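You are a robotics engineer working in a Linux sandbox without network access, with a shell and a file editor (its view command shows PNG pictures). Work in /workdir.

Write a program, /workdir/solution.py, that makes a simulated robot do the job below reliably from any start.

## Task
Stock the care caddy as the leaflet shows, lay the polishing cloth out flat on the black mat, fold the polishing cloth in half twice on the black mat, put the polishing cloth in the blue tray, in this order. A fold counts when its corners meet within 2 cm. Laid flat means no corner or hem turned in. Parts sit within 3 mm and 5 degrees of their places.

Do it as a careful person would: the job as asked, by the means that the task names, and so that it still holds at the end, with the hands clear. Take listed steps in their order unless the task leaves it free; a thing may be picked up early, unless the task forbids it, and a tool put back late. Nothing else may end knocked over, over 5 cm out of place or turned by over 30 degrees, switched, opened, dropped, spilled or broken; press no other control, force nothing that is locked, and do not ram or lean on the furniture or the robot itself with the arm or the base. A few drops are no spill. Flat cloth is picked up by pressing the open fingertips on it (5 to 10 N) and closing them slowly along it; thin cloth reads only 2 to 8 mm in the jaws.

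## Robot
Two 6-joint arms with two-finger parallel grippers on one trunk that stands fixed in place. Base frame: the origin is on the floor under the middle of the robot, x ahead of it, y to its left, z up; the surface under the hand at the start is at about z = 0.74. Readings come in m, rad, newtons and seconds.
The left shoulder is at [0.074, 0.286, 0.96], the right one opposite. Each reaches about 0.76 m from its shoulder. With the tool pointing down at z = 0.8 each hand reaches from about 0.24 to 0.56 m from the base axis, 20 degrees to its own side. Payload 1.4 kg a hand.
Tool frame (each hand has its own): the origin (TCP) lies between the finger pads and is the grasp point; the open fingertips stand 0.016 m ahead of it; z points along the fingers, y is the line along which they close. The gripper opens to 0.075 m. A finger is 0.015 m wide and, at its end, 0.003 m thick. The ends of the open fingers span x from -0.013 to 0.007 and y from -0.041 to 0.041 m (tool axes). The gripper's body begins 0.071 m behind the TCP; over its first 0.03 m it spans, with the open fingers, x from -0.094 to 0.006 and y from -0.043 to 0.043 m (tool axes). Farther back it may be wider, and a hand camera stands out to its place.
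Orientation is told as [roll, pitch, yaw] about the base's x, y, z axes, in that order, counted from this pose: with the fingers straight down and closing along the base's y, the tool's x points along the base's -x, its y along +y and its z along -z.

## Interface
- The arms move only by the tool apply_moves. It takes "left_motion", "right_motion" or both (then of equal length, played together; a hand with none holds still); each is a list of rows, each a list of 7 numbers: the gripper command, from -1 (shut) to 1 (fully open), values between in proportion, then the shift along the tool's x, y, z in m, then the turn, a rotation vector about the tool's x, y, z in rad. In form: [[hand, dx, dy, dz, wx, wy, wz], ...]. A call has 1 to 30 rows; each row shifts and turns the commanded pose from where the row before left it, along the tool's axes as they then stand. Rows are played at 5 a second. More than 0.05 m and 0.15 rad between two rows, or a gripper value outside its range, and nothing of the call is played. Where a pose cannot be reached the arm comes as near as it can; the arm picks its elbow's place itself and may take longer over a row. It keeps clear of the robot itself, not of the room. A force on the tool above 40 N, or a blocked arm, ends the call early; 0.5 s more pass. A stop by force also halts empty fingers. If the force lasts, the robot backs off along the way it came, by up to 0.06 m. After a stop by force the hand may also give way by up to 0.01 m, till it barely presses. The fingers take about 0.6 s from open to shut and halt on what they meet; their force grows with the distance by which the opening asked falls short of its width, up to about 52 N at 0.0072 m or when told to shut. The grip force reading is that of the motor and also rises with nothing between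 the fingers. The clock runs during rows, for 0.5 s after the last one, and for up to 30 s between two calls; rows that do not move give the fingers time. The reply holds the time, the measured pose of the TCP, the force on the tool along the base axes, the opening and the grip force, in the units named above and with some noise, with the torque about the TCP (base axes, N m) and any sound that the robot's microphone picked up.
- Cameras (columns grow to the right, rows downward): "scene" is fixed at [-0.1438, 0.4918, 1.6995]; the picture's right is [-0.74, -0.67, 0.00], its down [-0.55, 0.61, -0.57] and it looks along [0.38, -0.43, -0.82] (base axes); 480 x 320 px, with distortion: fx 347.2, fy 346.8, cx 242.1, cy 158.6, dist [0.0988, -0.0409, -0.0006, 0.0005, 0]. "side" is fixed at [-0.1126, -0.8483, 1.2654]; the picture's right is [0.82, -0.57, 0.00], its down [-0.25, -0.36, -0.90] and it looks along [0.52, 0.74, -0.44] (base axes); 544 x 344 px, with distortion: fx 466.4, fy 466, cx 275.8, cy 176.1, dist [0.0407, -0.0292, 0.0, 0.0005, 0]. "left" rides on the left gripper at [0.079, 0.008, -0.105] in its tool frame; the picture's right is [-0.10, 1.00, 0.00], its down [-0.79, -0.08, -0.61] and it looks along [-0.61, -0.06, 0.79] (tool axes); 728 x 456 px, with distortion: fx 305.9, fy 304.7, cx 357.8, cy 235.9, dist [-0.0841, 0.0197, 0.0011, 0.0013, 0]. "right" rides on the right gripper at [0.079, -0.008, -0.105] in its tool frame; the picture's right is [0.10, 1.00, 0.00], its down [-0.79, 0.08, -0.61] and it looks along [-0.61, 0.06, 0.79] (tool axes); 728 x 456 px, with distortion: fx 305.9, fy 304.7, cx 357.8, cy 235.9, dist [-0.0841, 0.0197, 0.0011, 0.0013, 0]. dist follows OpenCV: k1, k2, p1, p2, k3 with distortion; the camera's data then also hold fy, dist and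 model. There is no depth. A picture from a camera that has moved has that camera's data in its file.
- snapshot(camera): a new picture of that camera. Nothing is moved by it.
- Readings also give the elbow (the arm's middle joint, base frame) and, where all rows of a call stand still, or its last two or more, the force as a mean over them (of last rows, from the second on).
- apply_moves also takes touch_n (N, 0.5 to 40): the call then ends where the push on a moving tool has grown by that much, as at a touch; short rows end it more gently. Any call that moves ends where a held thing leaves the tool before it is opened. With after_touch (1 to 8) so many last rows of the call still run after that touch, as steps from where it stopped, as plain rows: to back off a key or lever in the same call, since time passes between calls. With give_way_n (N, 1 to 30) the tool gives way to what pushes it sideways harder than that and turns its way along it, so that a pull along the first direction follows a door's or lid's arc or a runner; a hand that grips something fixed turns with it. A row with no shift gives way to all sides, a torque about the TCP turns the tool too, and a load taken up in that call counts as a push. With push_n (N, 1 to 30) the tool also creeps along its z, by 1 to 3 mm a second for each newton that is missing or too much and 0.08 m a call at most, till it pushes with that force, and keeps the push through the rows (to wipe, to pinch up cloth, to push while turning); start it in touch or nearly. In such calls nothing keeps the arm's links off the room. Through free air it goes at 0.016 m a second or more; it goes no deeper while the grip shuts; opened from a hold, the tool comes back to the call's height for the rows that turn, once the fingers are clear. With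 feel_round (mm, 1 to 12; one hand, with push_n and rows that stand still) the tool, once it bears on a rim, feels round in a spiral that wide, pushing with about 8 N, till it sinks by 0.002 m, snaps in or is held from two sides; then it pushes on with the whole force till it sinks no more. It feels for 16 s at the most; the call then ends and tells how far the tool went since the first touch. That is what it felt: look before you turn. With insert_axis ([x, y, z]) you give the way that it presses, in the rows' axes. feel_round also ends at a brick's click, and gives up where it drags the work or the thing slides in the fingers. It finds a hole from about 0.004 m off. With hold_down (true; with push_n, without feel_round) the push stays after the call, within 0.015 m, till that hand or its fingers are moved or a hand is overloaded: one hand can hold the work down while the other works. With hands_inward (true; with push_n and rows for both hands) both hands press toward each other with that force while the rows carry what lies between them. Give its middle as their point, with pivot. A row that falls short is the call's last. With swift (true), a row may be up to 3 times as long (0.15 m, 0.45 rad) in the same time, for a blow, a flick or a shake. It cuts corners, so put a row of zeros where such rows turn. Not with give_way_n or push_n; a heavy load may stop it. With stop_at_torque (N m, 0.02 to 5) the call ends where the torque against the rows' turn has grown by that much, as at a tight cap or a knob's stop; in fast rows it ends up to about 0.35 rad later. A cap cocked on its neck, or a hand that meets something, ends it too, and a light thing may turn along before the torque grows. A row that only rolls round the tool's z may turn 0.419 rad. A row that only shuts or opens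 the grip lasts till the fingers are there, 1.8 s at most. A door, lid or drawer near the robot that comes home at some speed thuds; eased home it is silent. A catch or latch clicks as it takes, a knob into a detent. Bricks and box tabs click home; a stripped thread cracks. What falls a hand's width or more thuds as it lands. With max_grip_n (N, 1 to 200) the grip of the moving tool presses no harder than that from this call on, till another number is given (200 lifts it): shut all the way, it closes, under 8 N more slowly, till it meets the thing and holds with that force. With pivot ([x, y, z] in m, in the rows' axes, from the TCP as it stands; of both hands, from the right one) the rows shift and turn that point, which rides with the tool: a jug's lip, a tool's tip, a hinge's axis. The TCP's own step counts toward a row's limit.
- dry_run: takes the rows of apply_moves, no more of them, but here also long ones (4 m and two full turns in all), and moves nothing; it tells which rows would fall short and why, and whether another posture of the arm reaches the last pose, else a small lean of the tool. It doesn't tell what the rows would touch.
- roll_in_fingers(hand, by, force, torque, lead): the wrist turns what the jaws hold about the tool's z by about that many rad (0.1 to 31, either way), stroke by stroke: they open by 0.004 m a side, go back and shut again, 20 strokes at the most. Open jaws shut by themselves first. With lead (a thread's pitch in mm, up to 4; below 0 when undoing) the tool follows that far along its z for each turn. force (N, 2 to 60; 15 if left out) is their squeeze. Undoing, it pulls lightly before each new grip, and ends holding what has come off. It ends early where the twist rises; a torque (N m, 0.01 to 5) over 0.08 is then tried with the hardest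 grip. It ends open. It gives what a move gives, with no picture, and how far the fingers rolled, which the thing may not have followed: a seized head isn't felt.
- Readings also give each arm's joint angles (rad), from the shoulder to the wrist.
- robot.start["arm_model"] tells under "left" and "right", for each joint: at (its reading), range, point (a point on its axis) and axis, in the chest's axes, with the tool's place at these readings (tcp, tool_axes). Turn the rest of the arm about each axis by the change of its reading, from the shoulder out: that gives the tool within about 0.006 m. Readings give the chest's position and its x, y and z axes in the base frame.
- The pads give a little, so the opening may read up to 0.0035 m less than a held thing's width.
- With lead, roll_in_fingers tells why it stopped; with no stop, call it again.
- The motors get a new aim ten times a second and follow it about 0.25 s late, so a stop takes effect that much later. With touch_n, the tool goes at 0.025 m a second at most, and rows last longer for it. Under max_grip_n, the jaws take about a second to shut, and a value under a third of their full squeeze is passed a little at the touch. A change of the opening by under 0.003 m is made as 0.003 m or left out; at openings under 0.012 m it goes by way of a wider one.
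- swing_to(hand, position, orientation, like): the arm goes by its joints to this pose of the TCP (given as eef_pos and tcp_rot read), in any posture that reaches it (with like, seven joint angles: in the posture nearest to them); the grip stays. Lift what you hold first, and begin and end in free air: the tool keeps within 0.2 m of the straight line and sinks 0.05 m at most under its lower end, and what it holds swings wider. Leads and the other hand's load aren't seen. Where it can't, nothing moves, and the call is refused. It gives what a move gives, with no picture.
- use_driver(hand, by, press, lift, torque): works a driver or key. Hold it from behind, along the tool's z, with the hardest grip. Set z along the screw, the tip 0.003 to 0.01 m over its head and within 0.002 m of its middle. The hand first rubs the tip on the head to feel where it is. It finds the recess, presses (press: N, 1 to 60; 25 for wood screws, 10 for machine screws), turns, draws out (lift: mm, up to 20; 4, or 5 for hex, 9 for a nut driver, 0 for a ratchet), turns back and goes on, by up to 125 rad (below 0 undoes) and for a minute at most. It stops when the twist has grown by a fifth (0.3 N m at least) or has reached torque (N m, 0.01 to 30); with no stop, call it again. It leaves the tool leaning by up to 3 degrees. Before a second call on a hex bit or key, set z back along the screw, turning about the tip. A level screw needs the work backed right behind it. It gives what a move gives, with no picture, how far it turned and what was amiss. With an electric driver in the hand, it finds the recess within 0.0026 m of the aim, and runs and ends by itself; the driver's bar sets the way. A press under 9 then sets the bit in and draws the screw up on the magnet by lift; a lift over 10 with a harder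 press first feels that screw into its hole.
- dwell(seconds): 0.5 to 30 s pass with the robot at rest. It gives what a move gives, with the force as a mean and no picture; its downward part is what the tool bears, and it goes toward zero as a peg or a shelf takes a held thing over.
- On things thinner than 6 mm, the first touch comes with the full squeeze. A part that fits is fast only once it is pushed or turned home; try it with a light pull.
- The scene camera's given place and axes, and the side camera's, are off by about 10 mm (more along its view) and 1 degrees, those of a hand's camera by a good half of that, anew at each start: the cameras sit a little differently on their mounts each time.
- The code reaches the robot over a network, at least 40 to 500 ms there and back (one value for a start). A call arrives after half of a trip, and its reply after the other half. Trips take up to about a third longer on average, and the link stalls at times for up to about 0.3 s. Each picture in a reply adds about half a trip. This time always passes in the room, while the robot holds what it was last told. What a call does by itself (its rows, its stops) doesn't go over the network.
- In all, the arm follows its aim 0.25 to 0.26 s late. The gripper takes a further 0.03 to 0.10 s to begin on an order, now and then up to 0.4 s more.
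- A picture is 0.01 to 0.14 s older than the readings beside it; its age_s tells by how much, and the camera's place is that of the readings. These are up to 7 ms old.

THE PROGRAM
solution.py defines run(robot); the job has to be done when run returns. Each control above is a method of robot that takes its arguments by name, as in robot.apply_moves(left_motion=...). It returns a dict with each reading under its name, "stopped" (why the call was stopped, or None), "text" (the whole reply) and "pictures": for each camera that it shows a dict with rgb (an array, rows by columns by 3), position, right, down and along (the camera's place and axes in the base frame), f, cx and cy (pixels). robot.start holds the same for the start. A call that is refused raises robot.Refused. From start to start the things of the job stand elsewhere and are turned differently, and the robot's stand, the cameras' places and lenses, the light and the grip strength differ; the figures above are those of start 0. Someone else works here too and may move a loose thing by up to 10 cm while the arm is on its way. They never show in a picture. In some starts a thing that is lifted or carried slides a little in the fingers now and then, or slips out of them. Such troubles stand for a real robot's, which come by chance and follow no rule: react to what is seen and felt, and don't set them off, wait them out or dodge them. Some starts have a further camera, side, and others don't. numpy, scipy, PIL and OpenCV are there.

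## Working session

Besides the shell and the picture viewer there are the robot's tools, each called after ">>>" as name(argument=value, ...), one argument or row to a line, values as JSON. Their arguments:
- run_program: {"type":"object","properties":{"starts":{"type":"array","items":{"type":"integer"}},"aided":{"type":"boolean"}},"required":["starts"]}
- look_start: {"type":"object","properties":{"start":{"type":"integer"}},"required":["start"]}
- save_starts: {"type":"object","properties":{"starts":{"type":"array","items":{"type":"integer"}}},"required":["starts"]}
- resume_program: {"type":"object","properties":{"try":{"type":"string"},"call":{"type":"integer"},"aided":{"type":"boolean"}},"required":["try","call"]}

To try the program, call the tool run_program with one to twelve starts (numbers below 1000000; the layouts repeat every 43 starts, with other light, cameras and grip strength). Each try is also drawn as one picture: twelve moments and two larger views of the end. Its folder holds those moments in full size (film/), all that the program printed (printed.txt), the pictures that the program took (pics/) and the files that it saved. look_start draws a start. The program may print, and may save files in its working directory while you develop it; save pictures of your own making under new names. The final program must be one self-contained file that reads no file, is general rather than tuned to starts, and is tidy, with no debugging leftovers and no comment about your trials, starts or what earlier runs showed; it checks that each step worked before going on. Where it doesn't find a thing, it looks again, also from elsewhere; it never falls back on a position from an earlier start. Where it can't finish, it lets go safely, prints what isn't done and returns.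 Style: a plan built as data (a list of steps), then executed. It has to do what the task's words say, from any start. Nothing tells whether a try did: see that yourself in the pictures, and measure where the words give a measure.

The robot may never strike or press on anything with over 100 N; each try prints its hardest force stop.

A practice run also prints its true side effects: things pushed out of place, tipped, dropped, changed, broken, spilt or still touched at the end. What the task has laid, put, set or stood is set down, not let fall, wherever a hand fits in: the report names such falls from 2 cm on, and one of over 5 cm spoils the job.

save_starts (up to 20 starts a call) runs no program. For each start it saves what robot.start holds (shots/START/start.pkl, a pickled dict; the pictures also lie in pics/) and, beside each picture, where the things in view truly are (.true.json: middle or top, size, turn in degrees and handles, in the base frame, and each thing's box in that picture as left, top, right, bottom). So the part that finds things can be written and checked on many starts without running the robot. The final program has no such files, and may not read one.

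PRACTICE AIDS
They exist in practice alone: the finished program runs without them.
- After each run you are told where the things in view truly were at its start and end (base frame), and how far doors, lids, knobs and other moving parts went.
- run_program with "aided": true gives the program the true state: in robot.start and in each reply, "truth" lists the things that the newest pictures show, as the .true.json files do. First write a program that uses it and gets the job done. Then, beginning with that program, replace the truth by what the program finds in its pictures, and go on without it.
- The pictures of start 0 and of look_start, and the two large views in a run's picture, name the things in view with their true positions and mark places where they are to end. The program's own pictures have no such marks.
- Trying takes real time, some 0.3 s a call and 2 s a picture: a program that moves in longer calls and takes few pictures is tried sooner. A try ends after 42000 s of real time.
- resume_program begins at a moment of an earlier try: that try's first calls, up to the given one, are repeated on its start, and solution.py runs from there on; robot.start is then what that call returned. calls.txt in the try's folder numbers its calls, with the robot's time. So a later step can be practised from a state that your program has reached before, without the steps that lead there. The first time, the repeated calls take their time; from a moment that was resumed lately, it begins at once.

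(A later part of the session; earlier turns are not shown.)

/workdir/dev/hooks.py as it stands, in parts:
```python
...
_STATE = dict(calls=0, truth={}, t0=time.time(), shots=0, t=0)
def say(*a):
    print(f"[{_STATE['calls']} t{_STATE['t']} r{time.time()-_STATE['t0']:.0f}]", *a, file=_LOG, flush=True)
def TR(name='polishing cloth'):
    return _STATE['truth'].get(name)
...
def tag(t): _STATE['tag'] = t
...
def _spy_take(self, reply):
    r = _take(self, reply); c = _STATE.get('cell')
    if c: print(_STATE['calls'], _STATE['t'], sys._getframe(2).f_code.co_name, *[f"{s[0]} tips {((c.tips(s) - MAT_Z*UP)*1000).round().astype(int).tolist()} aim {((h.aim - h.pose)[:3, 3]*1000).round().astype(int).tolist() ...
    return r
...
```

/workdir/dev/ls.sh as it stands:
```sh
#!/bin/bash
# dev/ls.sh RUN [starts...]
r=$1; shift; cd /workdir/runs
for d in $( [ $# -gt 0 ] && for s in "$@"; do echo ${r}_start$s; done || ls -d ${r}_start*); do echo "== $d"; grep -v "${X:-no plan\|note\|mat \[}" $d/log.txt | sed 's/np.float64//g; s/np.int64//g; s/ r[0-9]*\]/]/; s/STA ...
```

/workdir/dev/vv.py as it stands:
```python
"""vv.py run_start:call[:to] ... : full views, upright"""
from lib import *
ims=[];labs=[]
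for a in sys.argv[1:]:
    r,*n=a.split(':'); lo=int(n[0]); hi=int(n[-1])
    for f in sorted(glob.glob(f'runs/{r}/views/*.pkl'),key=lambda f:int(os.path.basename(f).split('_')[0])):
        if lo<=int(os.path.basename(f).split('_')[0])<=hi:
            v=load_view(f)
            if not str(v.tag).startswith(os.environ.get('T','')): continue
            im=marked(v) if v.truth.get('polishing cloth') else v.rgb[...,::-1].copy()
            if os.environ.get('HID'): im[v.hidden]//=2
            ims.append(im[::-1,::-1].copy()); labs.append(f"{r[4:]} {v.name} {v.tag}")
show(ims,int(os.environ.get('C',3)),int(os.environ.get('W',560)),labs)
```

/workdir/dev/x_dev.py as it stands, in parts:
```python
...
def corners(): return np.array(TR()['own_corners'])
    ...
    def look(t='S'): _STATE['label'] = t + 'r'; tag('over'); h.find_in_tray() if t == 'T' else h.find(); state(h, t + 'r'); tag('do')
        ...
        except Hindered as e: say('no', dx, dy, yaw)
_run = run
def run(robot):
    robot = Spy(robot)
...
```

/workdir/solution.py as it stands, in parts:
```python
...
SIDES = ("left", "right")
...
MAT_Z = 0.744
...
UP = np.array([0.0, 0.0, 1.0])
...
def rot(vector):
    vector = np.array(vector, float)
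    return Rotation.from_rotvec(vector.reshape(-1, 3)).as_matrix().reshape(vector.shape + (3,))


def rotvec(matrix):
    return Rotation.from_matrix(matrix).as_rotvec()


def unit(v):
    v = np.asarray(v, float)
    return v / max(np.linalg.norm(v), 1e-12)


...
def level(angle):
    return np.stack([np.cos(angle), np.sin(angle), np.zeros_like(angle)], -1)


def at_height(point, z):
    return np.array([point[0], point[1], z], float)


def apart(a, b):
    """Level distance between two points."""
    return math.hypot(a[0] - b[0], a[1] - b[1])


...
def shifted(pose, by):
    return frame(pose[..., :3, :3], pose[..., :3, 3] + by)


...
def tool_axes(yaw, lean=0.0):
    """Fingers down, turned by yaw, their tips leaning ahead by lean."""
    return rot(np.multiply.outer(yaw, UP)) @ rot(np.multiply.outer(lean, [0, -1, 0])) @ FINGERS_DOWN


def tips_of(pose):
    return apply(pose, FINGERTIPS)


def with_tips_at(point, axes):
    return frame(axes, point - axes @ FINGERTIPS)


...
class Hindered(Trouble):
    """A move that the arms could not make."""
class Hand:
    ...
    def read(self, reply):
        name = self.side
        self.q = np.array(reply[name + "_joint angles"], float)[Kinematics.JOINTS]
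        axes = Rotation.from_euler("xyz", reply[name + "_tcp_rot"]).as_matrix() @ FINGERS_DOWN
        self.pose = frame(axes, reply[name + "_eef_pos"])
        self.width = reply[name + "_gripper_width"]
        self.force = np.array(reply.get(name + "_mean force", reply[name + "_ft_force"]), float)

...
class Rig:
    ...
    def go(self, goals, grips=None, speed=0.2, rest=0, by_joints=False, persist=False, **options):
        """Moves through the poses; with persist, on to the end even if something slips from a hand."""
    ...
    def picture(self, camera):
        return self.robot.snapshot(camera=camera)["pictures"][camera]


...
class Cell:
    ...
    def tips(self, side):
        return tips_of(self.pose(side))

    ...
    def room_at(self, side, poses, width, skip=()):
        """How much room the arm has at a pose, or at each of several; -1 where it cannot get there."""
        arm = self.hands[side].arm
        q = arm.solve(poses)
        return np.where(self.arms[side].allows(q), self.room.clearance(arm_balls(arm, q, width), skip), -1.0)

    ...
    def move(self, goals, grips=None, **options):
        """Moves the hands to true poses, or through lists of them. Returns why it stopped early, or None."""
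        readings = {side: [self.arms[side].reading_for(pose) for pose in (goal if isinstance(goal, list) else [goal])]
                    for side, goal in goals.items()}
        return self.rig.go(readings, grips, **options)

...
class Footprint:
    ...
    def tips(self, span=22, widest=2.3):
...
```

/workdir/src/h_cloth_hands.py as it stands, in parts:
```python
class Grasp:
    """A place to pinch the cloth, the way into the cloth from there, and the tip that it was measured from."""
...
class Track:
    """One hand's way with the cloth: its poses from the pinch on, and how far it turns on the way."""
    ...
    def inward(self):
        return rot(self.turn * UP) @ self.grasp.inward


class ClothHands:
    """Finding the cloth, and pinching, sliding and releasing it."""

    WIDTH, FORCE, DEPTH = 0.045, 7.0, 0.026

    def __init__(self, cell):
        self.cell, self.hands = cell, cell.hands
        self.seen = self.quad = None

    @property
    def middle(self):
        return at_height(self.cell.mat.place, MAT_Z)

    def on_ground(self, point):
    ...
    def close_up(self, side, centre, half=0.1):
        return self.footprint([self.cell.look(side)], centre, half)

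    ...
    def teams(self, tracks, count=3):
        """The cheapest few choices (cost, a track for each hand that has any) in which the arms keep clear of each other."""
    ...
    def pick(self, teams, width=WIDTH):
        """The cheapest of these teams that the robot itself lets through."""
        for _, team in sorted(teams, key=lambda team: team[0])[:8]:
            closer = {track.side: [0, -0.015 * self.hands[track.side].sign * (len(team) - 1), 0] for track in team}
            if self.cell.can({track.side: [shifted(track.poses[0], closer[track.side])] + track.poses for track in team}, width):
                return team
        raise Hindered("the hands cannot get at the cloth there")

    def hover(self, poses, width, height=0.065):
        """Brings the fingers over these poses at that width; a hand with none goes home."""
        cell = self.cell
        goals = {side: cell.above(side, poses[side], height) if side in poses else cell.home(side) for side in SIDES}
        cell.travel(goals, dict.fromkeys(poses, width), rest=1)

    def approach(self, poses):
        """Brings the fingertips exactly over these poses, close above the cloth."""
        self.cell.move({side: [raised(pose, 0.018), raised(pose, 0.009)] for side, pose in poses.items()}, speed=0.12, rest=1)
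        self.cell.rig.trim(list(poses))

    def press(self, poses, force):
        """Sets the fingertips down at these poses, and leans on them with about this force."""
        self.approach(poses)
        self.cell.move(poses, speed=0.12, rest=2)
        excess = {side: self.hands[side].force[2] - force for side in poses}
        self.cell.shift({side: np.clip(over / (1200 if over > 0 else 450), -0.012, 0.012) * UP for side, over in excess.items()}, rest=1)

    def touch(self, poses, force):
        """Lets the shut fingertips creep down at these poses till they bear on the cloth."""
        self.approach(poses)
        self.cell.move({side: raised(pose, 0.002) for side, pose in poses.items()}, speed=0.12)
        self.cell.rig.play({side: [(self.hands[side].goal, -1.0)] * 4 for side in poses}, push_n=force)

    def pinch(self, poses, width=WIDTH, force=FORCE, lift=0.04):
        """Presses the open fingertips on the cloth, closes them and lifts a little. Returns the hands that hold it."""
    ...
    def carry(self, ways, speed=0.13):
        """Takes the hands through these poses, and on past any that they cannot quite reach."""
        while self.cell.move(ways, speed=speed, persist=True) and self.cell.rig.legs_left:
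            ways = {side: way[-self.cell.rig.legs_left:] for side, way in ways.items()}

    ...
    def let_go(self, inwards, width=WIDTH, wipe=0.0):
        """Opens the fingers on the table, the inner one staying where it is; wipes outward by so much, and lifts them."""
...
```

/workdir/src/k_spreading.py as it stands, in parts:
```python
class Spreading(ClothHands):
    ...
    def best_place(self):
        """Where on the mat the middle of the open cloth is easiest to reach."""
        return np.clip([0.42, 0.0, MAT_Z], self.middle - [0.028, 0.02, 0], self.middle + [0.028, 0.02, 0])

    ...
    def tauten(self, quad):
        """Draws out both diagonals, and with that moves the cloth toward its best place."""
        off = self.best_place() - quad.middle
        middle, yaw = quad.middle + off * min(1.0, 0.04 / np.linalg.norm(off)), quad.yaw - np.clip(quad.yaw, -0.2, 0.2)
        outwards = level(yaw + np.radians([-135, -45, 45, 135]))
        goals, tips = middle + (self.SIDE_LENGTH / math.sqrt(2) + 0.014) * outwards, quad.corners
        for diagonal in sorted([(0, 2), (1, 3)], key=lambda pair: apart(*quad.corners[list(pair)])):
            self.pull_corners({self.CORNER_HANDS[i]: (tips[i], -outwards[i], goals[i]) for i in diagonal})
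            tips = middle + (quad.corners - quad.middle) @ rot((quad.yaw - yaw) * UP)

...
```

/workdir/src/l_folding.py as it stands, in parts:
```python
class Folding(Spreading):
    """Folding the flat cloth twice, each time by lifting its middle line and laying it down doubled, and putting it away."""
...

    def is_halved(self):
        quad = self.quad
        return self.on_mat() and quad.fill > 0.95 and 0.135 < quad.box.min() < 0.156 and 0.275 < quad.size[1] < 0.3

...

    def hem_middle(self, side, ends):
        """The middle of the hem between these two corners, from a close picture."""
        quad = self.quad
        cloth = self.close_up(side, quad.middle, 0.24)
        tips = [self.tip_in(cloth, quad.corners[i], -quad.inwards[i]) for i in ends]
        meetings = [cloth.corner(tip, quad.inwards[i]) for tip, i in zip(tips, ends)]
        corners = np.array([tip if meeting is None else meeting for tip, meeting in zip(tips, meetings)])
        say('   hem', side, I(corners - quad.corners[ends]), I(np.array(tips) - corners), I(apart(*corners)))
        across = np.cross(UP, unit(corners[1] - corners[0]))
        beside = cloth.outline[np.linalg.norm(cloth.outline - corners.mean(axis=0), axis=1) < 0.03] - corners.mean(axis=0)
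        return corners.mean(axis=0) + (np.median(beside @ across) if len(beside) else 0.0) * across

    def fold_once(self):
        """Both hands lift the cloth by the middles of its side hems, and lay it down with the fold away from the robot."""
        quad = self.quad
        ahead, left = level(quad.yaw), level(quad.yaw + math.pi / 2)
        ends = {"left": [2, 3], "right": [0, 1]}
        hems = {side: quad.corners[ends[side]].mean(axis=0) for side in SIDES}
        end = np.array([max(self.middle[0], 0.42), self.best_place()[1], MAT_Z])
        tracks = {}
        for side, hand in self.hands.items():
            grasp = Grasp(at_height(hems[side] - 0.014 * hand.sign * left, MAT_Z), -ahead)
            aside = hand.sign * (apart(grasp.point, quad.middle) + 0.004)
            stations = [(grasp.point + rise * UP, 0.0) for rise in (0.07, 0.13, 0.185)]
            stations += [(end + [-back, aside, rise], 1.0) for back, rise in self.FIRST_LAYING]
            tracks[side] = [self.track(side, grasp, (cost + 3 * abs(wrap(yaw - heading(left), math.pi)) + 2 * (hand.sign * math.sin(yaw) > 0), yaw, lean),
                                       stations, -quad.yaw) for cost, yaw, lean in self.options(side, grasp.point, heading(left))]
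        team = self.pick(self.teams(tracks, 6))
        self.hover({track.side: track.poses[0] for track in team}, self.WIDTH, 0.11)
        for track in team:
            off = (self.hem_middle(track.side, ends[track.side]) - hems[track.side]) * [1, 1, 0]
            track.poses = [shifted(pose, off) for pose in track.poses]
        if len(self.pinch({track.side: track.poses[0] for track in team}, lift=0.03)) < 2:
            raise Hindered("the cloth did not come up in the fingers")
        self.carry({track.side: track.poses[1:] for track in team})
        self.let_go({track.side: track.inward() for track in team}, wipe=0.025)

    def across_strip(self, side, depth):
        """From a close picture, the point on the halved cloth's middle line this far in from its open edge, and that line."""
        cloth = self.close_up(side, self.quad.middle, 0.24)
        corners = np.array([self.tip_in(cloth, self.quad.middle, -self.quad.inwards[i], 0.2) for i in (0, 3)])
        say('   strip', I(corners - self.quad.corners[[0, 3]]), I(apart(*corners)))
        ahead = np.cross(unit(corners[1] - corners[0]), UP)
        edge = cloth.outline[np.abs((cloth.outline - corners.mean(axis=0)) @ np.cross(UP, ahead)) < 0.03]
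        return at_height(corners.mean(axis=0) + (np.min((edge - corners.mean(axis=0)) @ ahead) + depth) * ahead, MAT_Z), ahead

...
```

```bash
cd /workdir && python3 - <<'EOF'
p='src/l_folding.py'; s=open(p).read()
a=s.index("    def fold_once(self):"); b=s.index("    def across_strip(self")
s=s[:a]+'''    def hem_tracks(self, side, point):
        """Tracks on which a hand lifts the cloth by this point of a side hem, and lays it down square to the robot."""
        quad, sign = self.quad, self.hands[side].sign
        end = np.array([max(self.middle[0], 0.42), self.best_place()[1] + sign * (apart(point, quad.middle) + 0.004), MAT_Z])
        stations = [(point + rise * UP, quad.yaw) for rise in (0.0, 0.07, 0.13, 0.185)] + [(end + [-back, 0, rise], 0.0) for back, rise in self.FIRST_LAYING]
        tracks = [Track(side, Grasp(point, -level(quad.yaw)), 3 * askew + abs(lean - 0.15),
                        [with_tips_at(spot, tool_axes(yaw - sign * (math.pi / 2 - askew), lean)) for spot, yaw in stations], -quad.yaw)
                  for askew in (0.0, 0.2, 0.4) for lean in (0.15, 0.27, 0.0)]
        return [track for track in tracks if self.cell.room_at(side, np.array(track.poses), 0.01).min() > 0.002]

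    def fold_once(self):
        """Both hands lift the cloth by the middles of its side hems, and lay it down with the fold away from the robot."""
        hems = {side: self.quad.corners[self.HEMS[side]].mean(axis=0) for side in SIDES}
        team = self.pick(self.teams({side: self.hem_tracks(side, at_height(hems[side] + 0.017 * unit(self.quad.middle - hems[side]), MAT_Z))
                                     for side in SIDES}, 8))
        self.hover({track.side: track.poses[0] for track in team}, self.HEM_WIDTH, 0.11)
        for track in team:
            off = (self.hem_middle(track.side) - hems[track.side]) * [1, 1, 0]
            track.poses = [shifted(pose, off) for pose in track.poses]
        if len(self.pinch({track.side: track.poses[0] for track in team}, self.HEM_WIDTH, lift=0.03)) < 2:
            raise Hindered("the cloth did not come up in the fingers")
        tent(self)
        self.carry({track.side: track.poses[1:] for track in team})
        self.let_go({track.side: track.inward() for track in team}, wipe=0.025)

'''+s[b:]
s=s.replace('''    def hem_middle(self, side, ends):
        """The middle of the hem between these two corners, from a close picture."""
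        quad = self.quad
''','''    def hem_middle(self, side):
        """The middle of the hem on this hand's side, from a close picture."""
        quad, ends = self.quad, self.HEMS[side]
''')
s=s.replace('''    def is_halved(self):''','''    HEMS, HEM_WIDTH = {"left": [2, 3], "right": [0, 1]}, 0.045

    def is_halved(self):''')
open(p,'w').write(s)

p='src/h_cloth_hands.py'; s=open(p).read()
a=s.index("    def press(self, poses, force):"); b=s.index("    def touch(self, poses")
s=s[:a]+'''    def press(self, poses, force):
        """Sets the fingertips down at these poses, and leans on both alike with about this force."""
        self.approach(poses)
        self.cell.move(poses, speed=0.12, rest=2)
        for _ in range(self.ROUNDS):
            goals = {}
            for side, pose in poses.items():
                hand, now = self.hands[side], self.cell.pose(side)
                over = hand.force[2] - force
                turn = rot(self.LEVEL * (rotvec(pose[:3, :3] @ now[:3, :3].T) @ now[:3, 0]) * now[:3, 0])
                goals[side] = with_tips_at(tips_of(hand.goal) + np.clip(over / (1200 if over > 0 else 450), -0.012, 0.012) * UP, turn @ hand.goal[:3, :3])
            self.cell.rig.go(goals, rest=1)

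'''+s[b:]
s=s.replace("    WIDTH, FORCE, DEPTH = 0.045, 7.0, 0.026\n","    WIDTH, FORCE, DEPTH = 0.045, 7.0, 0.026\n    ROUNDS, LEVEL = 2, 1.0\n")
open(p,'w').write(s)

p='src/k_spreading.py'; s=open(p).read()
s=s.replace("(self.SIDE_LENGTH / math.sqrt(2) + 0.014)","(self.SIDE_LENGTH / math.sqrt(2) + 0.006)")
open(p,'w').write(s)

p='dev/hooks.py'; s=open(p).read()
s=s.replace("w {h.width*1000:.1f} |","w {h.width*1000:.1f} tilt {c.pose(s)[2, 1]*1000:.0f} |")
open(p,'w').write(s)
p='dev/x_dev.py'; s=open(p).read()
s=s.replace("_run = run\n",'''class Enough(Exception): pass
def tent(h):
    if not TR(): return
    k0 = _STATE.get('k0', corners()); ids = [int(np.argmin(np.linalg.norm(k0-p, axis=1))) for p in h.quad.corners]; ahead = level(h.quad.yaw); t = _STATE['tag']; tag('tent'); out = []
    for s in SIDES:
        f = h.close_up(s, h.quad.middle, 0.24); e = h.HEMS[s]; k = corners(); tips = h.cell.tips(s); ee = [ids[i] for i in e]
        o = f.outline - tips; near = np.abs(o @ np.cross(UP, ahead) + 0.035*h.hands[s].sign) < 0.015; x = o[near] @ ahead
        seen = -(np.median(x[x > 0.06]) + np.median(x[x < -0.06])) / 2
        out.append(f"{s[0]} w {h.hands[s].width*1000:.1f} seen a {seen*1000:.1f} span {np.ptp(x)*1000:.0f} true shift {((k[ee]-k0[ee]).mean(0) @ ahead)*1000:.1f} tips off {((tips - _STATE['hem'][s]) @ ahead)*1000:.1f}")
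    say('   TENT', *out); tag(t)
    if _STATE.get('enough'): raise Enough
_hem_middle = Folding.hem_middle
def _spy_hem(h, s):
    m = _hem_middle(h, s); _STATE.setdefault('hem', {})[s] = m
    if TR(): _STATE['k0'] = corners()
    return m + _STATE.get('e', {}).get(s, 0) * level(h.quad.yaw)
Folding.hem_middle = _spy_hem
def f1(h, W, el=0, er=0, enough=True, **k):
    h.HEM_WIDTH = W / 1000; _STATE.update(e=dict(left=el/1000, right=er/1000), enough=enough); h.__dict__.update(k)
    with contextlib.suppress(Enough): h.fold_once()
_run = run
''')
open(p,'w').write(s)
EOF
cat > dev/resume.txt <<'EOF'
067 055_start10 83 look();f1(h,45,6,-6,False,LEVEL=0);look('F')
068 055_start10 83 look();f1(h,33,6,-6)
069 055_start10 83 look();f1(h,53,6,-6)
070 055_start10 83 look();f1(h,68,6,-6)
EOF
dev/mk.sh dev/hooks.py dev/x_dev.py dev/x_smoke.py && sed -i 's/^def tent(h):/def tent(h):\n    return/' solution.py && for s in 0 8 5 11 ; do echo == $s; ./py dev/fake.py $s 5000 2>&1 | grep -E "HINDERED|ERROR|unreach|^\[0 "; done; dev/mk.sh dev/hooks.py dev/x_dev.py
```

```text
2858 solution.py
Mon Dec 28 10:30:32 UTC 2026
== 0
[0 t0 r1] [0.353 0.03  0.744] [0.276, 0.393, 0.75]
== 8
[0 t0 r1] [ 0.453 -0.07   0.744] [0.41, 0.253, 0.75]
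== 5
[0 t0 r1] [ 0.353 -0.07   0.744] [0.283, 0.285, 0.75]
== 11
[0 t0 r1] [0.403 0.08  0.744] [0.357, 0.417, 0.75]
2828 solution.py
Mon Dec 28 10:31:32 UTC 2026
```

>>> resume_program(
  try="055_start10",
  call=83,
  aided=true,
)

```text
start 10: the program ran to its end; ended at 163 s after 23 calls; force stops 0; side effects: none; picture: runs/067_start10/film.png
truly, at the start (base frame, m): floor oil bottle middle [0.415, -0.574, 0.79], turned 154.0 degrees; beeswax jar middle [0.33, -0.544, 0.76], turned 46.0 degrees; felt buffer middle [0.315, -0.364, 0.764], turned -82.0 degrees; light stain pot middle [0.391, -0.47, 0.763], turned 41.0 degrees; dark stain pot middle [0.294, -0.432, 0.763], turned -51.0 degrees; polishing cloth middle [0.607, 0.242, 0.761], its own corners [[0.564, 0.253, 0.741], [0.574, 0.16, 0.741], [0.548, 0.187, 0.785], [0.707, 0.316, 0.741]], 24% lying open; black mat top [0.453, -0.12, 0.744], turned -90.0 degrees; tray top [0.402, 0.21, 0.744], turned -79.0 degrees; blue tray middle [0.402, 0.21, 0.75], turned -79.0 degrees; yellow lead middle [0.331, -0.76, 0.743]; yellow plug middle [0.43, -0.73, 0.747], turned -90.0 degrees; care caddy middle [0.523, -0.445, 0.753], turned -90.0 degrees; yellow plug middle [0.43, -0.79, 0.747], turned -90.0 degrees
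truly, at the end (base frame, m): floor oil bottle middle [0.415, -0.574, 0.79], turned 154.0 degrees; beeswax jar middle [0.33, -0.544, 0.76], turned 46.0 degrees; felt buffer middle [0.315, -0.364, 0.764], turned -82.0 degrees; light stain pot middle [0.391, -0.47, 0.763], turned 41.0 degrees; dark stain pot middle [0.294, -0.432, 0.763], turned -51.0 degrees; polishing cloth middle [0.406, -0.098, 0.747], its own corners [[0.352, 0.054, 0.752], [0.318, -0.23, 0.747], [0.346, -0.245, 0.746], [0.35, 0.04, 0.759]], 52% lying open; black mat top [0.453, -0.12, 0.744], turned -90.0 degrees; tray top [0.402, 0.21, 0.744], turned -79.0 degrees; blue tray middle [0.402, 0.21, 0.75], turned -79.0 degrees; care caddy middle [0.523, -0.445, 0.753], turned -90.0 degrees
```

```bash
cd /workdir; dev/ls.sh 067; sed -n '3,16p' runs/067_start10/calls.log | cut -c1-220
```

```text
== 067_start10
[86] Sr open 0.94 area 0.0781 sides [277,276,276,286] fill 0.949 dent 3 yaw 1 off [14,-7] miss [5,3,-3,4] blunt [3,4,2,2] true [11,-3,-8,4] z [3,2,8,8]
[89]    hem left [[-4,-4,0],[-3,-2,0]] [[8,-4,0],[0,-5,0]] 276
[90]    hem right [[-1,4,0],[-4,3,0]] [[4,0,0],[-3,-1,0]] 274
[99]    TENT l w 2.1 seen a 1.9 span 265 true shift 1.5 tips off 5.5 r w 2.2 seen a -11.6 span 247 true shift 5.0 tips off -5.0
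[106] Fr open 0.52 area 0.0433 sides [153,289,139,300] fill 0.914 dent 10 yaw -6 box [157,302] mat 1 MEET {21:31,30:15}
[106] END
91 140.7 go l tips [435,10,11] aim [-5,17,91] F [0.5,1.1,-0.2] w 44.5 tilt 0 | r tips [428,-234,8] aim [7,-8,95] F [-0.1,-0.8,0.8] w 44.7 tilt -1 |
92 141.5 trim l tips [435,10,8] aim [-4,2,-4] F [0.8,0.1,0.4] w 44.5 tilt -2 | r tips [427,-232,9] aim [-4,-3,-6] F [-1.0,-0.9,0.2] w 44.7 tilt 4 |
93 142.7 go l tips [435,9,6] aim [-4,2,-4] F [-0.5,0.9,6.2] w 44.7 tilt 0 | r tips [429,-231,4] aim [-1,0,4] F [-0.2,-0.2,6.5] w 44.7 tilt -4 |
94 143.7 go l tips [435,9,6] aim [-4,2,-13] F [-0.8,1.4,5.6] w 44.7 tilt 0 | r tips [429,-231,4] aim [-6,-2,-9] F [-1.3,0.0,5.6] w 44.7 tilt -4 |
95 144.8 go l tips [435,9,6] aim [-4,2,-14] F [-0.8,0.7,5.9] w 44.7 tilt 0 | r tips [429,-231,3] aim [-6,-2,-10] F [-0.3,0.5,6.5] w 44.7 tilt -4 |
96 147.2 pinch l tips [437,8,5] aim [-6,4,-17] F [-1.0,1.2,5.8] w 2.1 tilt 8 | r tips [430,-232,3] aim [-7,-1,-13] F [-0.8,-0.2,6.6] w 2.2 tilt -10 |
97 148.3 go l tips [434,14,24] aim [-4,-2,-36] F [-0.6,0.1,-0.2] w 2.1 tilt -5 | r tips [429,-234,28] aim [-6,1,-38] F [-0.1,-0.2,-1.4] w 2.2 tilt -6 |
100 155.6 go l tips [451,16,10] aim [-12,-4,27] F [-2.3,0.9,3.0] w 2.1 tilt 7 | r tips [441,-228,7] aim [-8,-7,28] F [-1.6,-0.3,2.1] w 2.2 tilt -8 |
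101 157.2 let_go l tips [471,17,8] aim [-21,4,-6] F [-2.4,0.7,0.3] w 44.5 tilt -1 | r tips [461,-229,5] aim [-19,0,-3] F [-0.3,-0.1,0.6] w 45.4 tilt 4 |
102 158.4 go l tips [496,18,11] aim [-24,3,-9] F [-3.1,1.3,-0.1] w 44.5 tilt 3 | r tips [487,-229,11] aim [-25,-1,-9] F [-0.4,-0.2,-0.7] w 45.4 tilt -1 |
103 159.4 go l tips [494,26,64] aim [3,-5,-57] F [0.1,-0.3,-0.3] w 44.5 tilt -3 | r tips [490,-233,67] aim [-4,2,-59] F [0.0,0.3,0.0] w 45.4 tilt 5 |
104 162.1 go l tips [388,85,313] aim [115,-58,-235] F [0.7,-0.5,1.1] w 74.5 tilt 102 | r tips [388,-332,315] aim [103,96,-237] F [-0.8,0.0,-0.7] w 75.0 tilt -213 |
```

>>> resume_program(
  try="055_start10",
  call=83,
  aided=true,
)

```text
start 10: the program ran to its end; ended at 151 s after 18 calls; force stops 0; side effects: ck cloth is still touched; picture: runs/068_start10/film.png
truly, at the start (base frame, m): floor oil bottle middle [0.415, -0.574, 0.79], turned 154.0 degrees; beeswax jar middle [0.33, -0.544, 0.76], turned 46.0 degrees; felt buffer middle [0.315, -0.364, 0.764], turned -82.0 degrees; light stain pot middle [0.391, -0.47, 0.763], turned 41.0 degrees; dark stain pot middle [0.294, -0.432, 0.763], turned -51.0 degrees; polishing cloth middle [0.607, 0.242, 0.761], its own corners [[0.564, 0.253, 0.741], [0.574, 0.16, 0.741], [0.548, 0.187, 0.785], [0.707, 0.316, 0.741]], 24% lying open; black mat top [0.453, -0.12, 0.744], turned -90.0 degrees; tray top [0.402, 0.21, 0.744], turned -79.0 degrees; blue tray middle [0.402, 0.21, 0.75], turned -79.0 degrees; yellow lead middle [0.331, -0.76, 0.743]; yellow plug middle [0.43, -0.73, 0.747], turned -90.0 degrees; care caddy middle [0.523, -0.445, 0.753], turned -90.0 degrees; yellow plug middle [0.43, -0.79, 0.747], turned -90.0 degrees
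truly, at the end (base frame, m): floor oil bottle middle [0.415, -0.574, 0.79], turned 154.0 degrees; beeswax jar middle [0.33, -0.544, 0.76], turned 46.0 degrees; felt buffer middle [0.315, -0.364, 0.764], turned -82.0 degrees; light stain pot middle [0.391, -0.47, 0.763], turned 41.0 degrees; dark stain pot middle [0.294, -0.432, 0.763], turned -51.0 degrees; polishing cloth middle [0.443, -0.105, 0.751], its own corners [[0.553, 0.046, 0.748], [0.575, -0.239, 0.745], [0.328, -0.254, 0.746], [0.32, 0.031, 0.752]], 84% lying open; black mat top [0.453, -0.12, 0.744], turned -90.0 degrees; tray top [0.402, 0.21, 0.744], turned -79.0 degrees; blue tray middle [0.402, 0.21, 0.75], turned -79.0 degrees; care caddy middle [0.523, -0.445, 0.753], turned -90.0 degrees; leaflet middle [0.82, -0.391, 0.873], turned -94.0 degrees
```

>>> resume_program(
  try="055_start10",
  call=83,
  aided=true,
)

```text
start 10: the program ran to its end; ended at 153 s after 19 calls; force stops 0; side effects: ck cloth is still touched; picture: runs/069_start10/film.png
truly, at the start (base frame, m): floor oil bottle middle [0.415, -0.574, 0.79], turned 154.0 degrees; beeswax jar middle [0.33, -0.544, 0.76], turned 46.0 degrees; felt buffer middle [0.315, -0.364, 0.764], turned -82.0 degrees; light stain pot middle [0.391, -0.47, 0.763], turned 41.0 degrees; dark stain pot middle [0.294, -0.432, 0.763], turned -51.0 degrees; polishing cloth middle [0.607, 0.242, 0.761], its own corners [[0.564, 0.253, 0.741], [0.574, 0.16, 0.741], [0.548, 0.187, 0.785], [0.707, 0.316, 0.741]], 24% lying open; black mat top [0.453, -0.12, 0.744], turned -90.0 degrees; tray top [0.402, 0.21, 0.744], turned -79.0 degrees; blue tray middle [0.402, 0.21, 0.75], turned -79.0 degrees; yellow lead middle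 [0.331, -0.76, 0.743]; yellow plug middle [0.43, -0.73, 0.747], turned -90.0 degrees; care caddy middle [0.523, -0.445, 0.753], turned -90.0 degrees; yellow plug middle [0.43, -0.79, 0.747], turned -90.0 degrees
truly, at the end (base frame, m): floor oil bottle middle [0.415, -0.574, 0.79], turned 154.0 degrees; beeswax jar middle [0.33, -0.544, 0.76], turned 46.0 degrees; felt buffer middle [0.315, -0.364, 0.764], turned -82.0 degrees; light stain pot middle [0.391, -0.47, 0.763], turned 41.0 degrees; dark stain pot middle [0.294, -0.432, 0.763], turned -51.0 degrees; polishing cloth middle [0.437, -0.108, 0.751], its own corners [[0.554, 0.039, 0.748], [0.559, -0.245, 0.745], [0.333, -0.26, 0.747], [0.31, 0.024, 0.749]], 83% lying open; black mat top [0.453, -0.12, 0.744], turned -90.0 degrees; tray top [0.402, 0.21, 0.744], turned -79.0 degrees; blue tray middle [0.402, 0.21, 0.75], turned -79.0 degrees; care caddy middle [0.523, -0.445, 0.753], turned -90.0 degrees; leaflet middle [0.82, -0.391, 0.873], turned -94.0 degrees
```

>>> resume_program(
  try="055_start10",
  call=83,
  aided=true,
)

```text
start 10: the program ran to its end; ended at 157 s after 18 calls; force stops 0; side effects: ck cloth is still touched; picture: runs/070_start10/film.png
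truly, at the start (base frame, m): floor oil bottle middle [0.415, -0.574, 0.79], turned 154.0 degrees; beeswax jar middle [0.33, -0.544, 0.76], turned 46.0 degrees; felt buffer middle [0.315, -0.364, 0.764], turned -82.0 degrees; light stain pot middle [0.391, -0.47, 0.763], turned 41.0 degrees; dark stain pot middle [0.294, -0.432, 0.763], turned -51.0 degrees; polishing cloth middle [0.607, 0.242, 0.761], its own corners [[0.564, 0.253, 0.741], [0.574, 0.16, 0.741], [0.548, 0.187, 0.785], [0.707, 0.316, 0.741]], 24% lying open; black mat top [0.453, -0.12, 0.744], turned -90.0 degrees; tray top [0.402, 0.21, 0.744], turned -79.0 degrees; blue tray middle [0.402, 0.21, 0.75], turned -79.0 degrees; yellow lead middle [0.331, -0.76, 0.743]; yellow plug middle [0.43, -0.73, 0.747], turned -90.0 degrees; care caddy middle [0.523, -0.445, 0.753], turned -90.0 degrees; yellow plug middle [0.43, -0.79, 0.747], turned -90.0 degrees
truly, at the end (base frame, m): floor oil bottle middle [0.415, -0.574, 0.79], turned 154.0 degrees; beeswax jar middle [0.33, -0.544, 0.76], turned 46.0 degrees; felt buffer middle [0.315, -0.364, 0.764], turned -82.0 degrees; light stain pot middle [0.391, -0.47, 0.763], turned 41.0 degrees; dark stain pot middle [0.294, -0.432, 0.763], turned -51.0 degrees; polishing cloth middle [0.445, -0.108, 0.754], its own corners [[0.549, 0.038, 0.749], [0.559, -0.246, 0.745], [0.347, -0.255, 0.747], [0.332, 0.029, 0.751]], 75% lying open; black mat top [0.453, -0.12, 0.744], turned -90.0 degrees; tray top [0.402, 0.21, 0.744], turned -79.0 degrees; blue tray middle [0.402, 0.21, 0.75], turned -79.0 degrees; care caddy middle [0.523, -0.445, 0.753], turned -90.0 degrees; leaflet middle [0.82, -0.391, 0.873], turned -94.0 degrees
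```

```bash
cd /workdir; grep -h "TENT\|ERROR" runs/06[89]*/log.txt runs/070*/log.txt; T=tent C=4 W=420 ./py dev/vv.py 067_start10:98:99 068_start10:90:110 069_start10:90:110 070_start10:90:110
```

```text
[101 t150.2 r56]    TENT l w 1.8 seen a 6.0 span 252 true shift -4.3 tips off 7.2 r w 1.9 seen a -8.0 span 250 true shift 5.5 tips off -2.1
[102 t152.2 r68]    TENT l w 2.1 seen a 12.8 span 255 true shift -9.0 tips off 6.2 r w 2.5 seen a -5.5 span 235 true shift -0.1 tips off -5.6
[101 t156.3 r99]    TENT l w 2.4 seen a 0.2 span 230 true shift -0.5 tips off 3.9 r w 2.7 seen a -12.4 span 219 true shift 7.0 tips off -4.5
```

View /workdir/view/a.png

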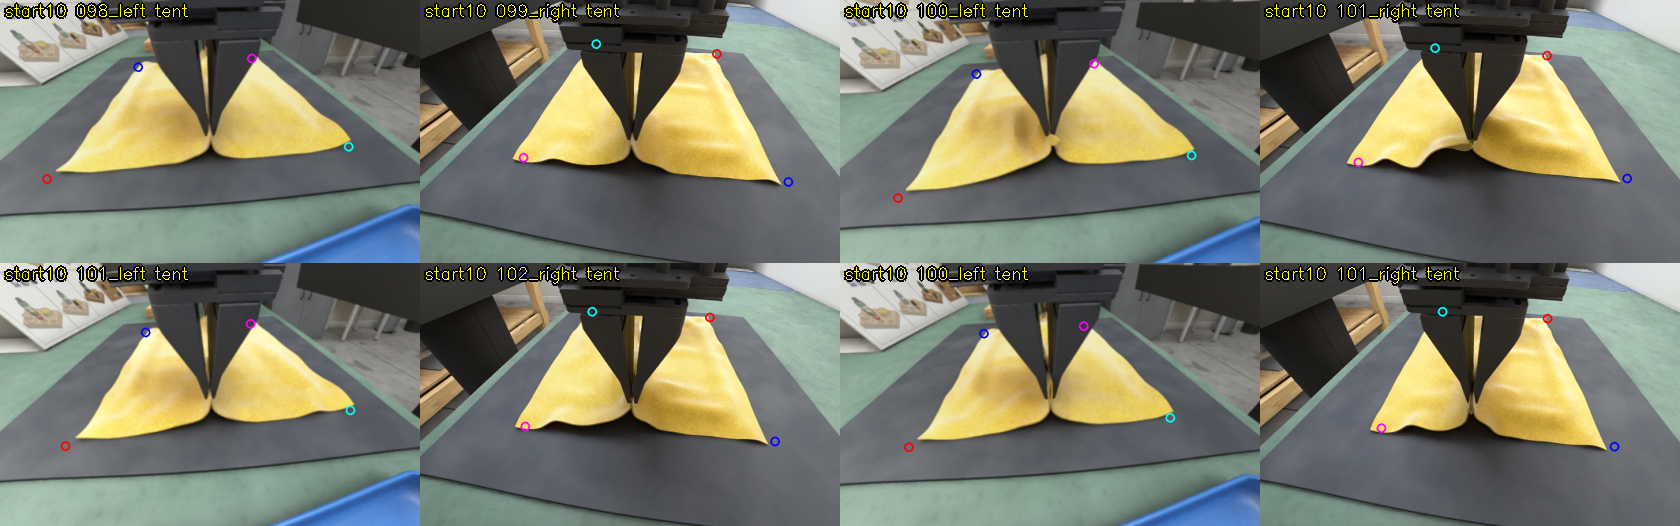

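```bash
cd /workdir && awk '$1>=836 && $1<=862' runs/064_start8/calls.log | sed 's/l tips.*| r/r/' | cut -c1-120;  awk '$1>=836 && $1<=862' runs/064_start8/calls.log | head -3; C=4 W=420 ./py dev/vv.py 064_start8:834:886
```

```text
837 1118.1 go r tips [361,-51,120] aim [31,-232,196] F [0.0,-0.1,0.3] w 75.0 |
839 1119.7 go r tips [462,-54,40] aim [-104,3,74] F [-3.2,-1.8,-0.5] w 75.0 |
840 1120.9 go r tips [462,-54,9] aim [3,-1,29] F [0.5,1.1,1.1] w 75.0 |
841 1121.7 trim r tips [462,-55,8] aim [-3,-2,-6] F [-2.4,-1.9,0.8] w 75.0 |
842 1122.5 trim r tips [466,-53,10] aim [-4,-3,-4] F [-1.7,-1.0,0.4] w 75.0 |
843 1123.4 trim r tips [466,-54,7] aim [0,0,1] F [3.7,1.8,1.4] w 75.0 |
844 1124.6 go r tips [466,-53,6] aim [-1,-1,5] F [1.4,0.9,6.6] w 75.0 |
845 1125.6 go r tips [466,-53,6] aim [-5,-3,-13] F [2.8,0.8,5.0] w 75.0 |
846 1129.6 pinch r tips [465,-54,6] aim [-3,-2,-13] F [-0.1,-0.1,4.7] w 2.8 |
847 1130.6 go r tips [462,-56,32] aim [-1,-1,-40] F [0.2,0.5,-0.8] w 2.8 |
848 1131.4 go r tips [464,-55,15] aim [3,2,33] F [2.3,1.1,-0.1] w 2.8 |
849 1132.6 set_grips r tips [464,-56,14] aim [-2,-1,-1] F [-0.4,0.1,0.3] w 40.3 |
850 1134.6 go r tips [364,-50,115] aim [98,-5,-102] F [0.9,1.2,-0.7] w 50.4 |
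853 1136.4 go r tips [408,-49,60] aim [-47,0,60] F [-1.3,-0.5,0.6] w 50.4 |
854 1137.8 go r tips [407,-50,9] aim [5,1,49] F [-0.1,-0.8,1.0] w 50.4 |
855 1139.0 go r tips [407,-50,6] aim [-3,-3,-3] F [0.6,-0.2,5.7] w 50.1 |
856 1140.0 go r tips [407,-51,7] aim [-2,-3,-13] F [-0.6,-0.4,0.6] w 50.4 |
857 1147.9 pinch r tips [408,-50,7] aim [2,1,1] F [-0.3,-0.3,0.7] w 3.2 |
858 1148.9 go r tips [405,-53,25] aim [4,3,-17] F [0.1,0.2,0.0] w 3.2 |
859 1154.5 go r tips [407,23,15] aim [5,-72,21] F [-3.0,-2.7,2.9] w 3.5 |
860 1156.2 let_go r tips [406,46,10] aim [0,-18,-4] F [-1.9,-1.3,0.1] w 45.1 |
861 1157.2 go r tips [398,63,14] aim [8,-13,-8] F [1.1,2.0,-0.3] w 45.1 |
862 1158.2 go r tips [398,63,69] aim [0,6,-50] F [1.8,2.2,0.3] w 45.1 |
837 1118.1 go l tips [266,342,237] aim [122,-205,78] F [0.2,-0.4,1.0] w 75.0 | r tips [361,-51,120] aim [31,-232,196] F [0.0,-0.1,0.3] w 75.0 |
839 1119.7 go l tips [266,342,237] aim [2,3,-2] F [0.7,-0.7,1.0] w 75.0 | r tips [462,-54,40] aim [-104,3,74] F [-3.2,-1.8,-0.5] w 75.0 |
840 1120.9 go l tips [266,342,237] aim [2,3,-2] F [0.7,1.1,0.0] w 75.0 | r tips [462,-54,9] aim [3,-1,29] F [0.5,1.1,1.1] w 75.0 |
```

View /workdir/view/a.png

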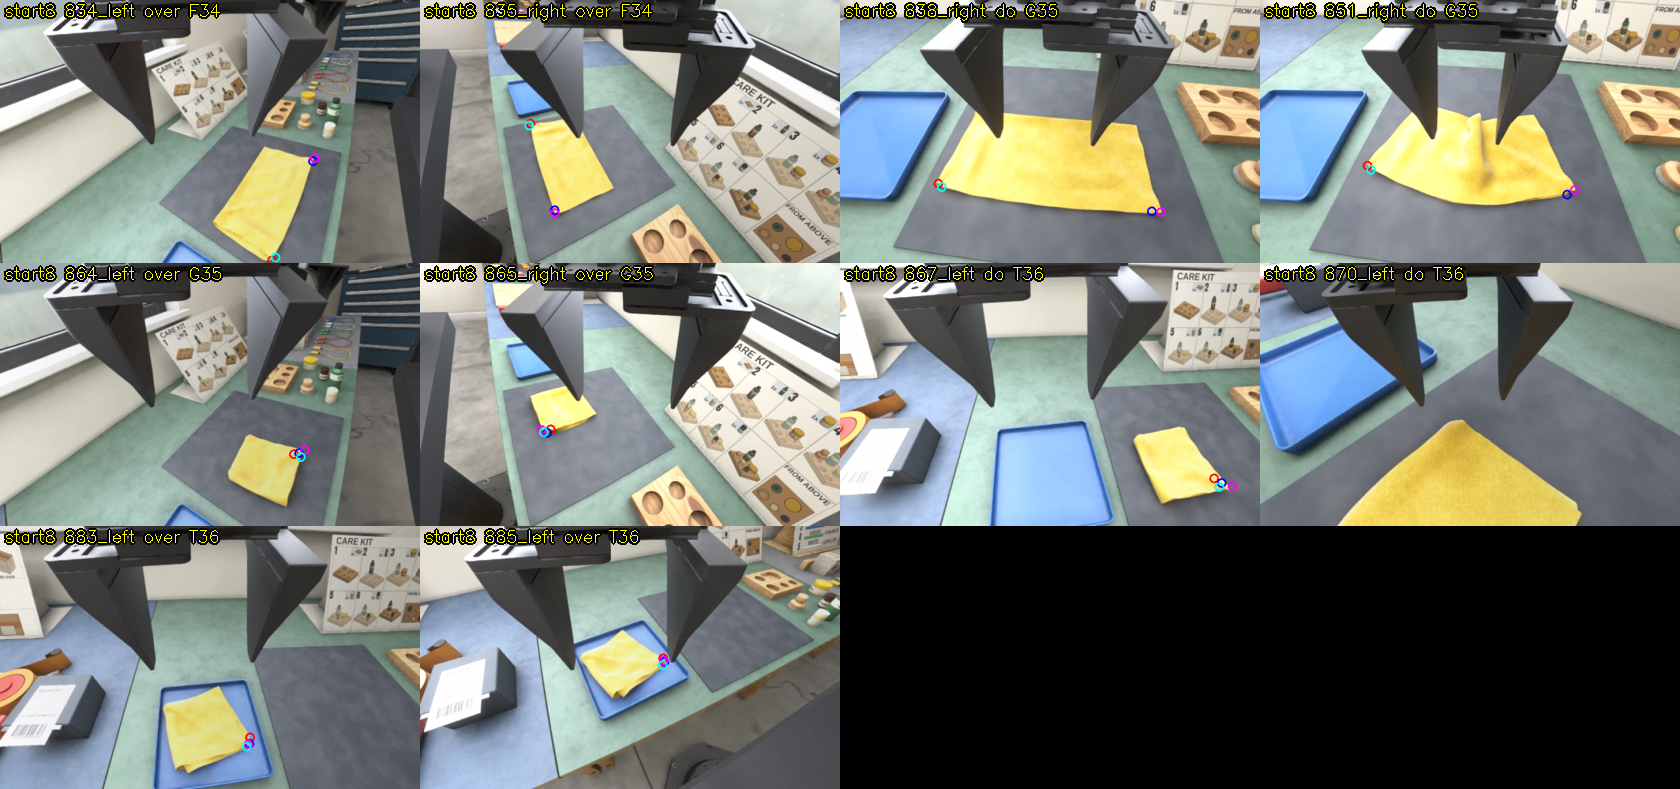

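```bash
cd /workdir && wc -l src/*.py dev/*.py | tail -50 && cat dev/resume.txt | tail -5
```

```text
    14 dev/t_blunt.py
    64 dev/t_cal.py
    26 dev/t_cal2.py
     7 dev/t_data.py
    10 dev/t_drift.py
    23 dev/t_dry.py
    16 dev/t_fix.py
     9 dev/t_free.py
    31 dev/t_holes.py
    20 dev/t_mount.py
    19 dev/t_over.py
    21 dev/t_part.py
    40 dev/t_plan.py
    29 dev/t_probe.py
    28 dev/t_probe2.py
    12 dev/t_probe3.py
    17 dev/t_probe4.py
    28 dev/t_seat.py
    64 dev/t_shape.py
    16 dev/t_sur.py
    20 dev/t_tips.py
    21 dev/t_tumble.py
     7 dev/t_v.py
    13 dev/vv.py
    50 dev/x_c.py
    27 dev/x_calib.py
    30 dev/x_cloth1.py
   101 dev/x_cloth2.py
   135 dev/x_cloth3.py
    93 dev/x_cloth4.py
    72 dev/x_cloth5.py
    36 dev/x_common.py
    93 dev/x_dev.py
    23 dev/x_dry.py
    56 dev/x_e.py
   109 dev/x_f.py
    42 dev/x_fold1.py
    72 dev/x_fold2.py
    52 dev/x_fold3.py
    24 dev/x_fric.py
    26 dev/x_g.py
    29 dev/x_iron.py
    21 dev/x_lib.py
    58 dev/x_probe.py
     5 dev/x_run.py
    30 dev/x_smoke.py
    23 dev/x_stock.py
    20 dev/x_t.py
    11 dev/xs.py
  4722 total
067 055_start10 83 look();f1(h,45,6,-6,False,LEVEL=0);look('F')
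068 055_start10 83 look();f1(h,33,6,-6)
069 055_start10 83 look();f1(h,53,6,-6)
070 055_start10 83 look();f1(h,68,6,-6)
```

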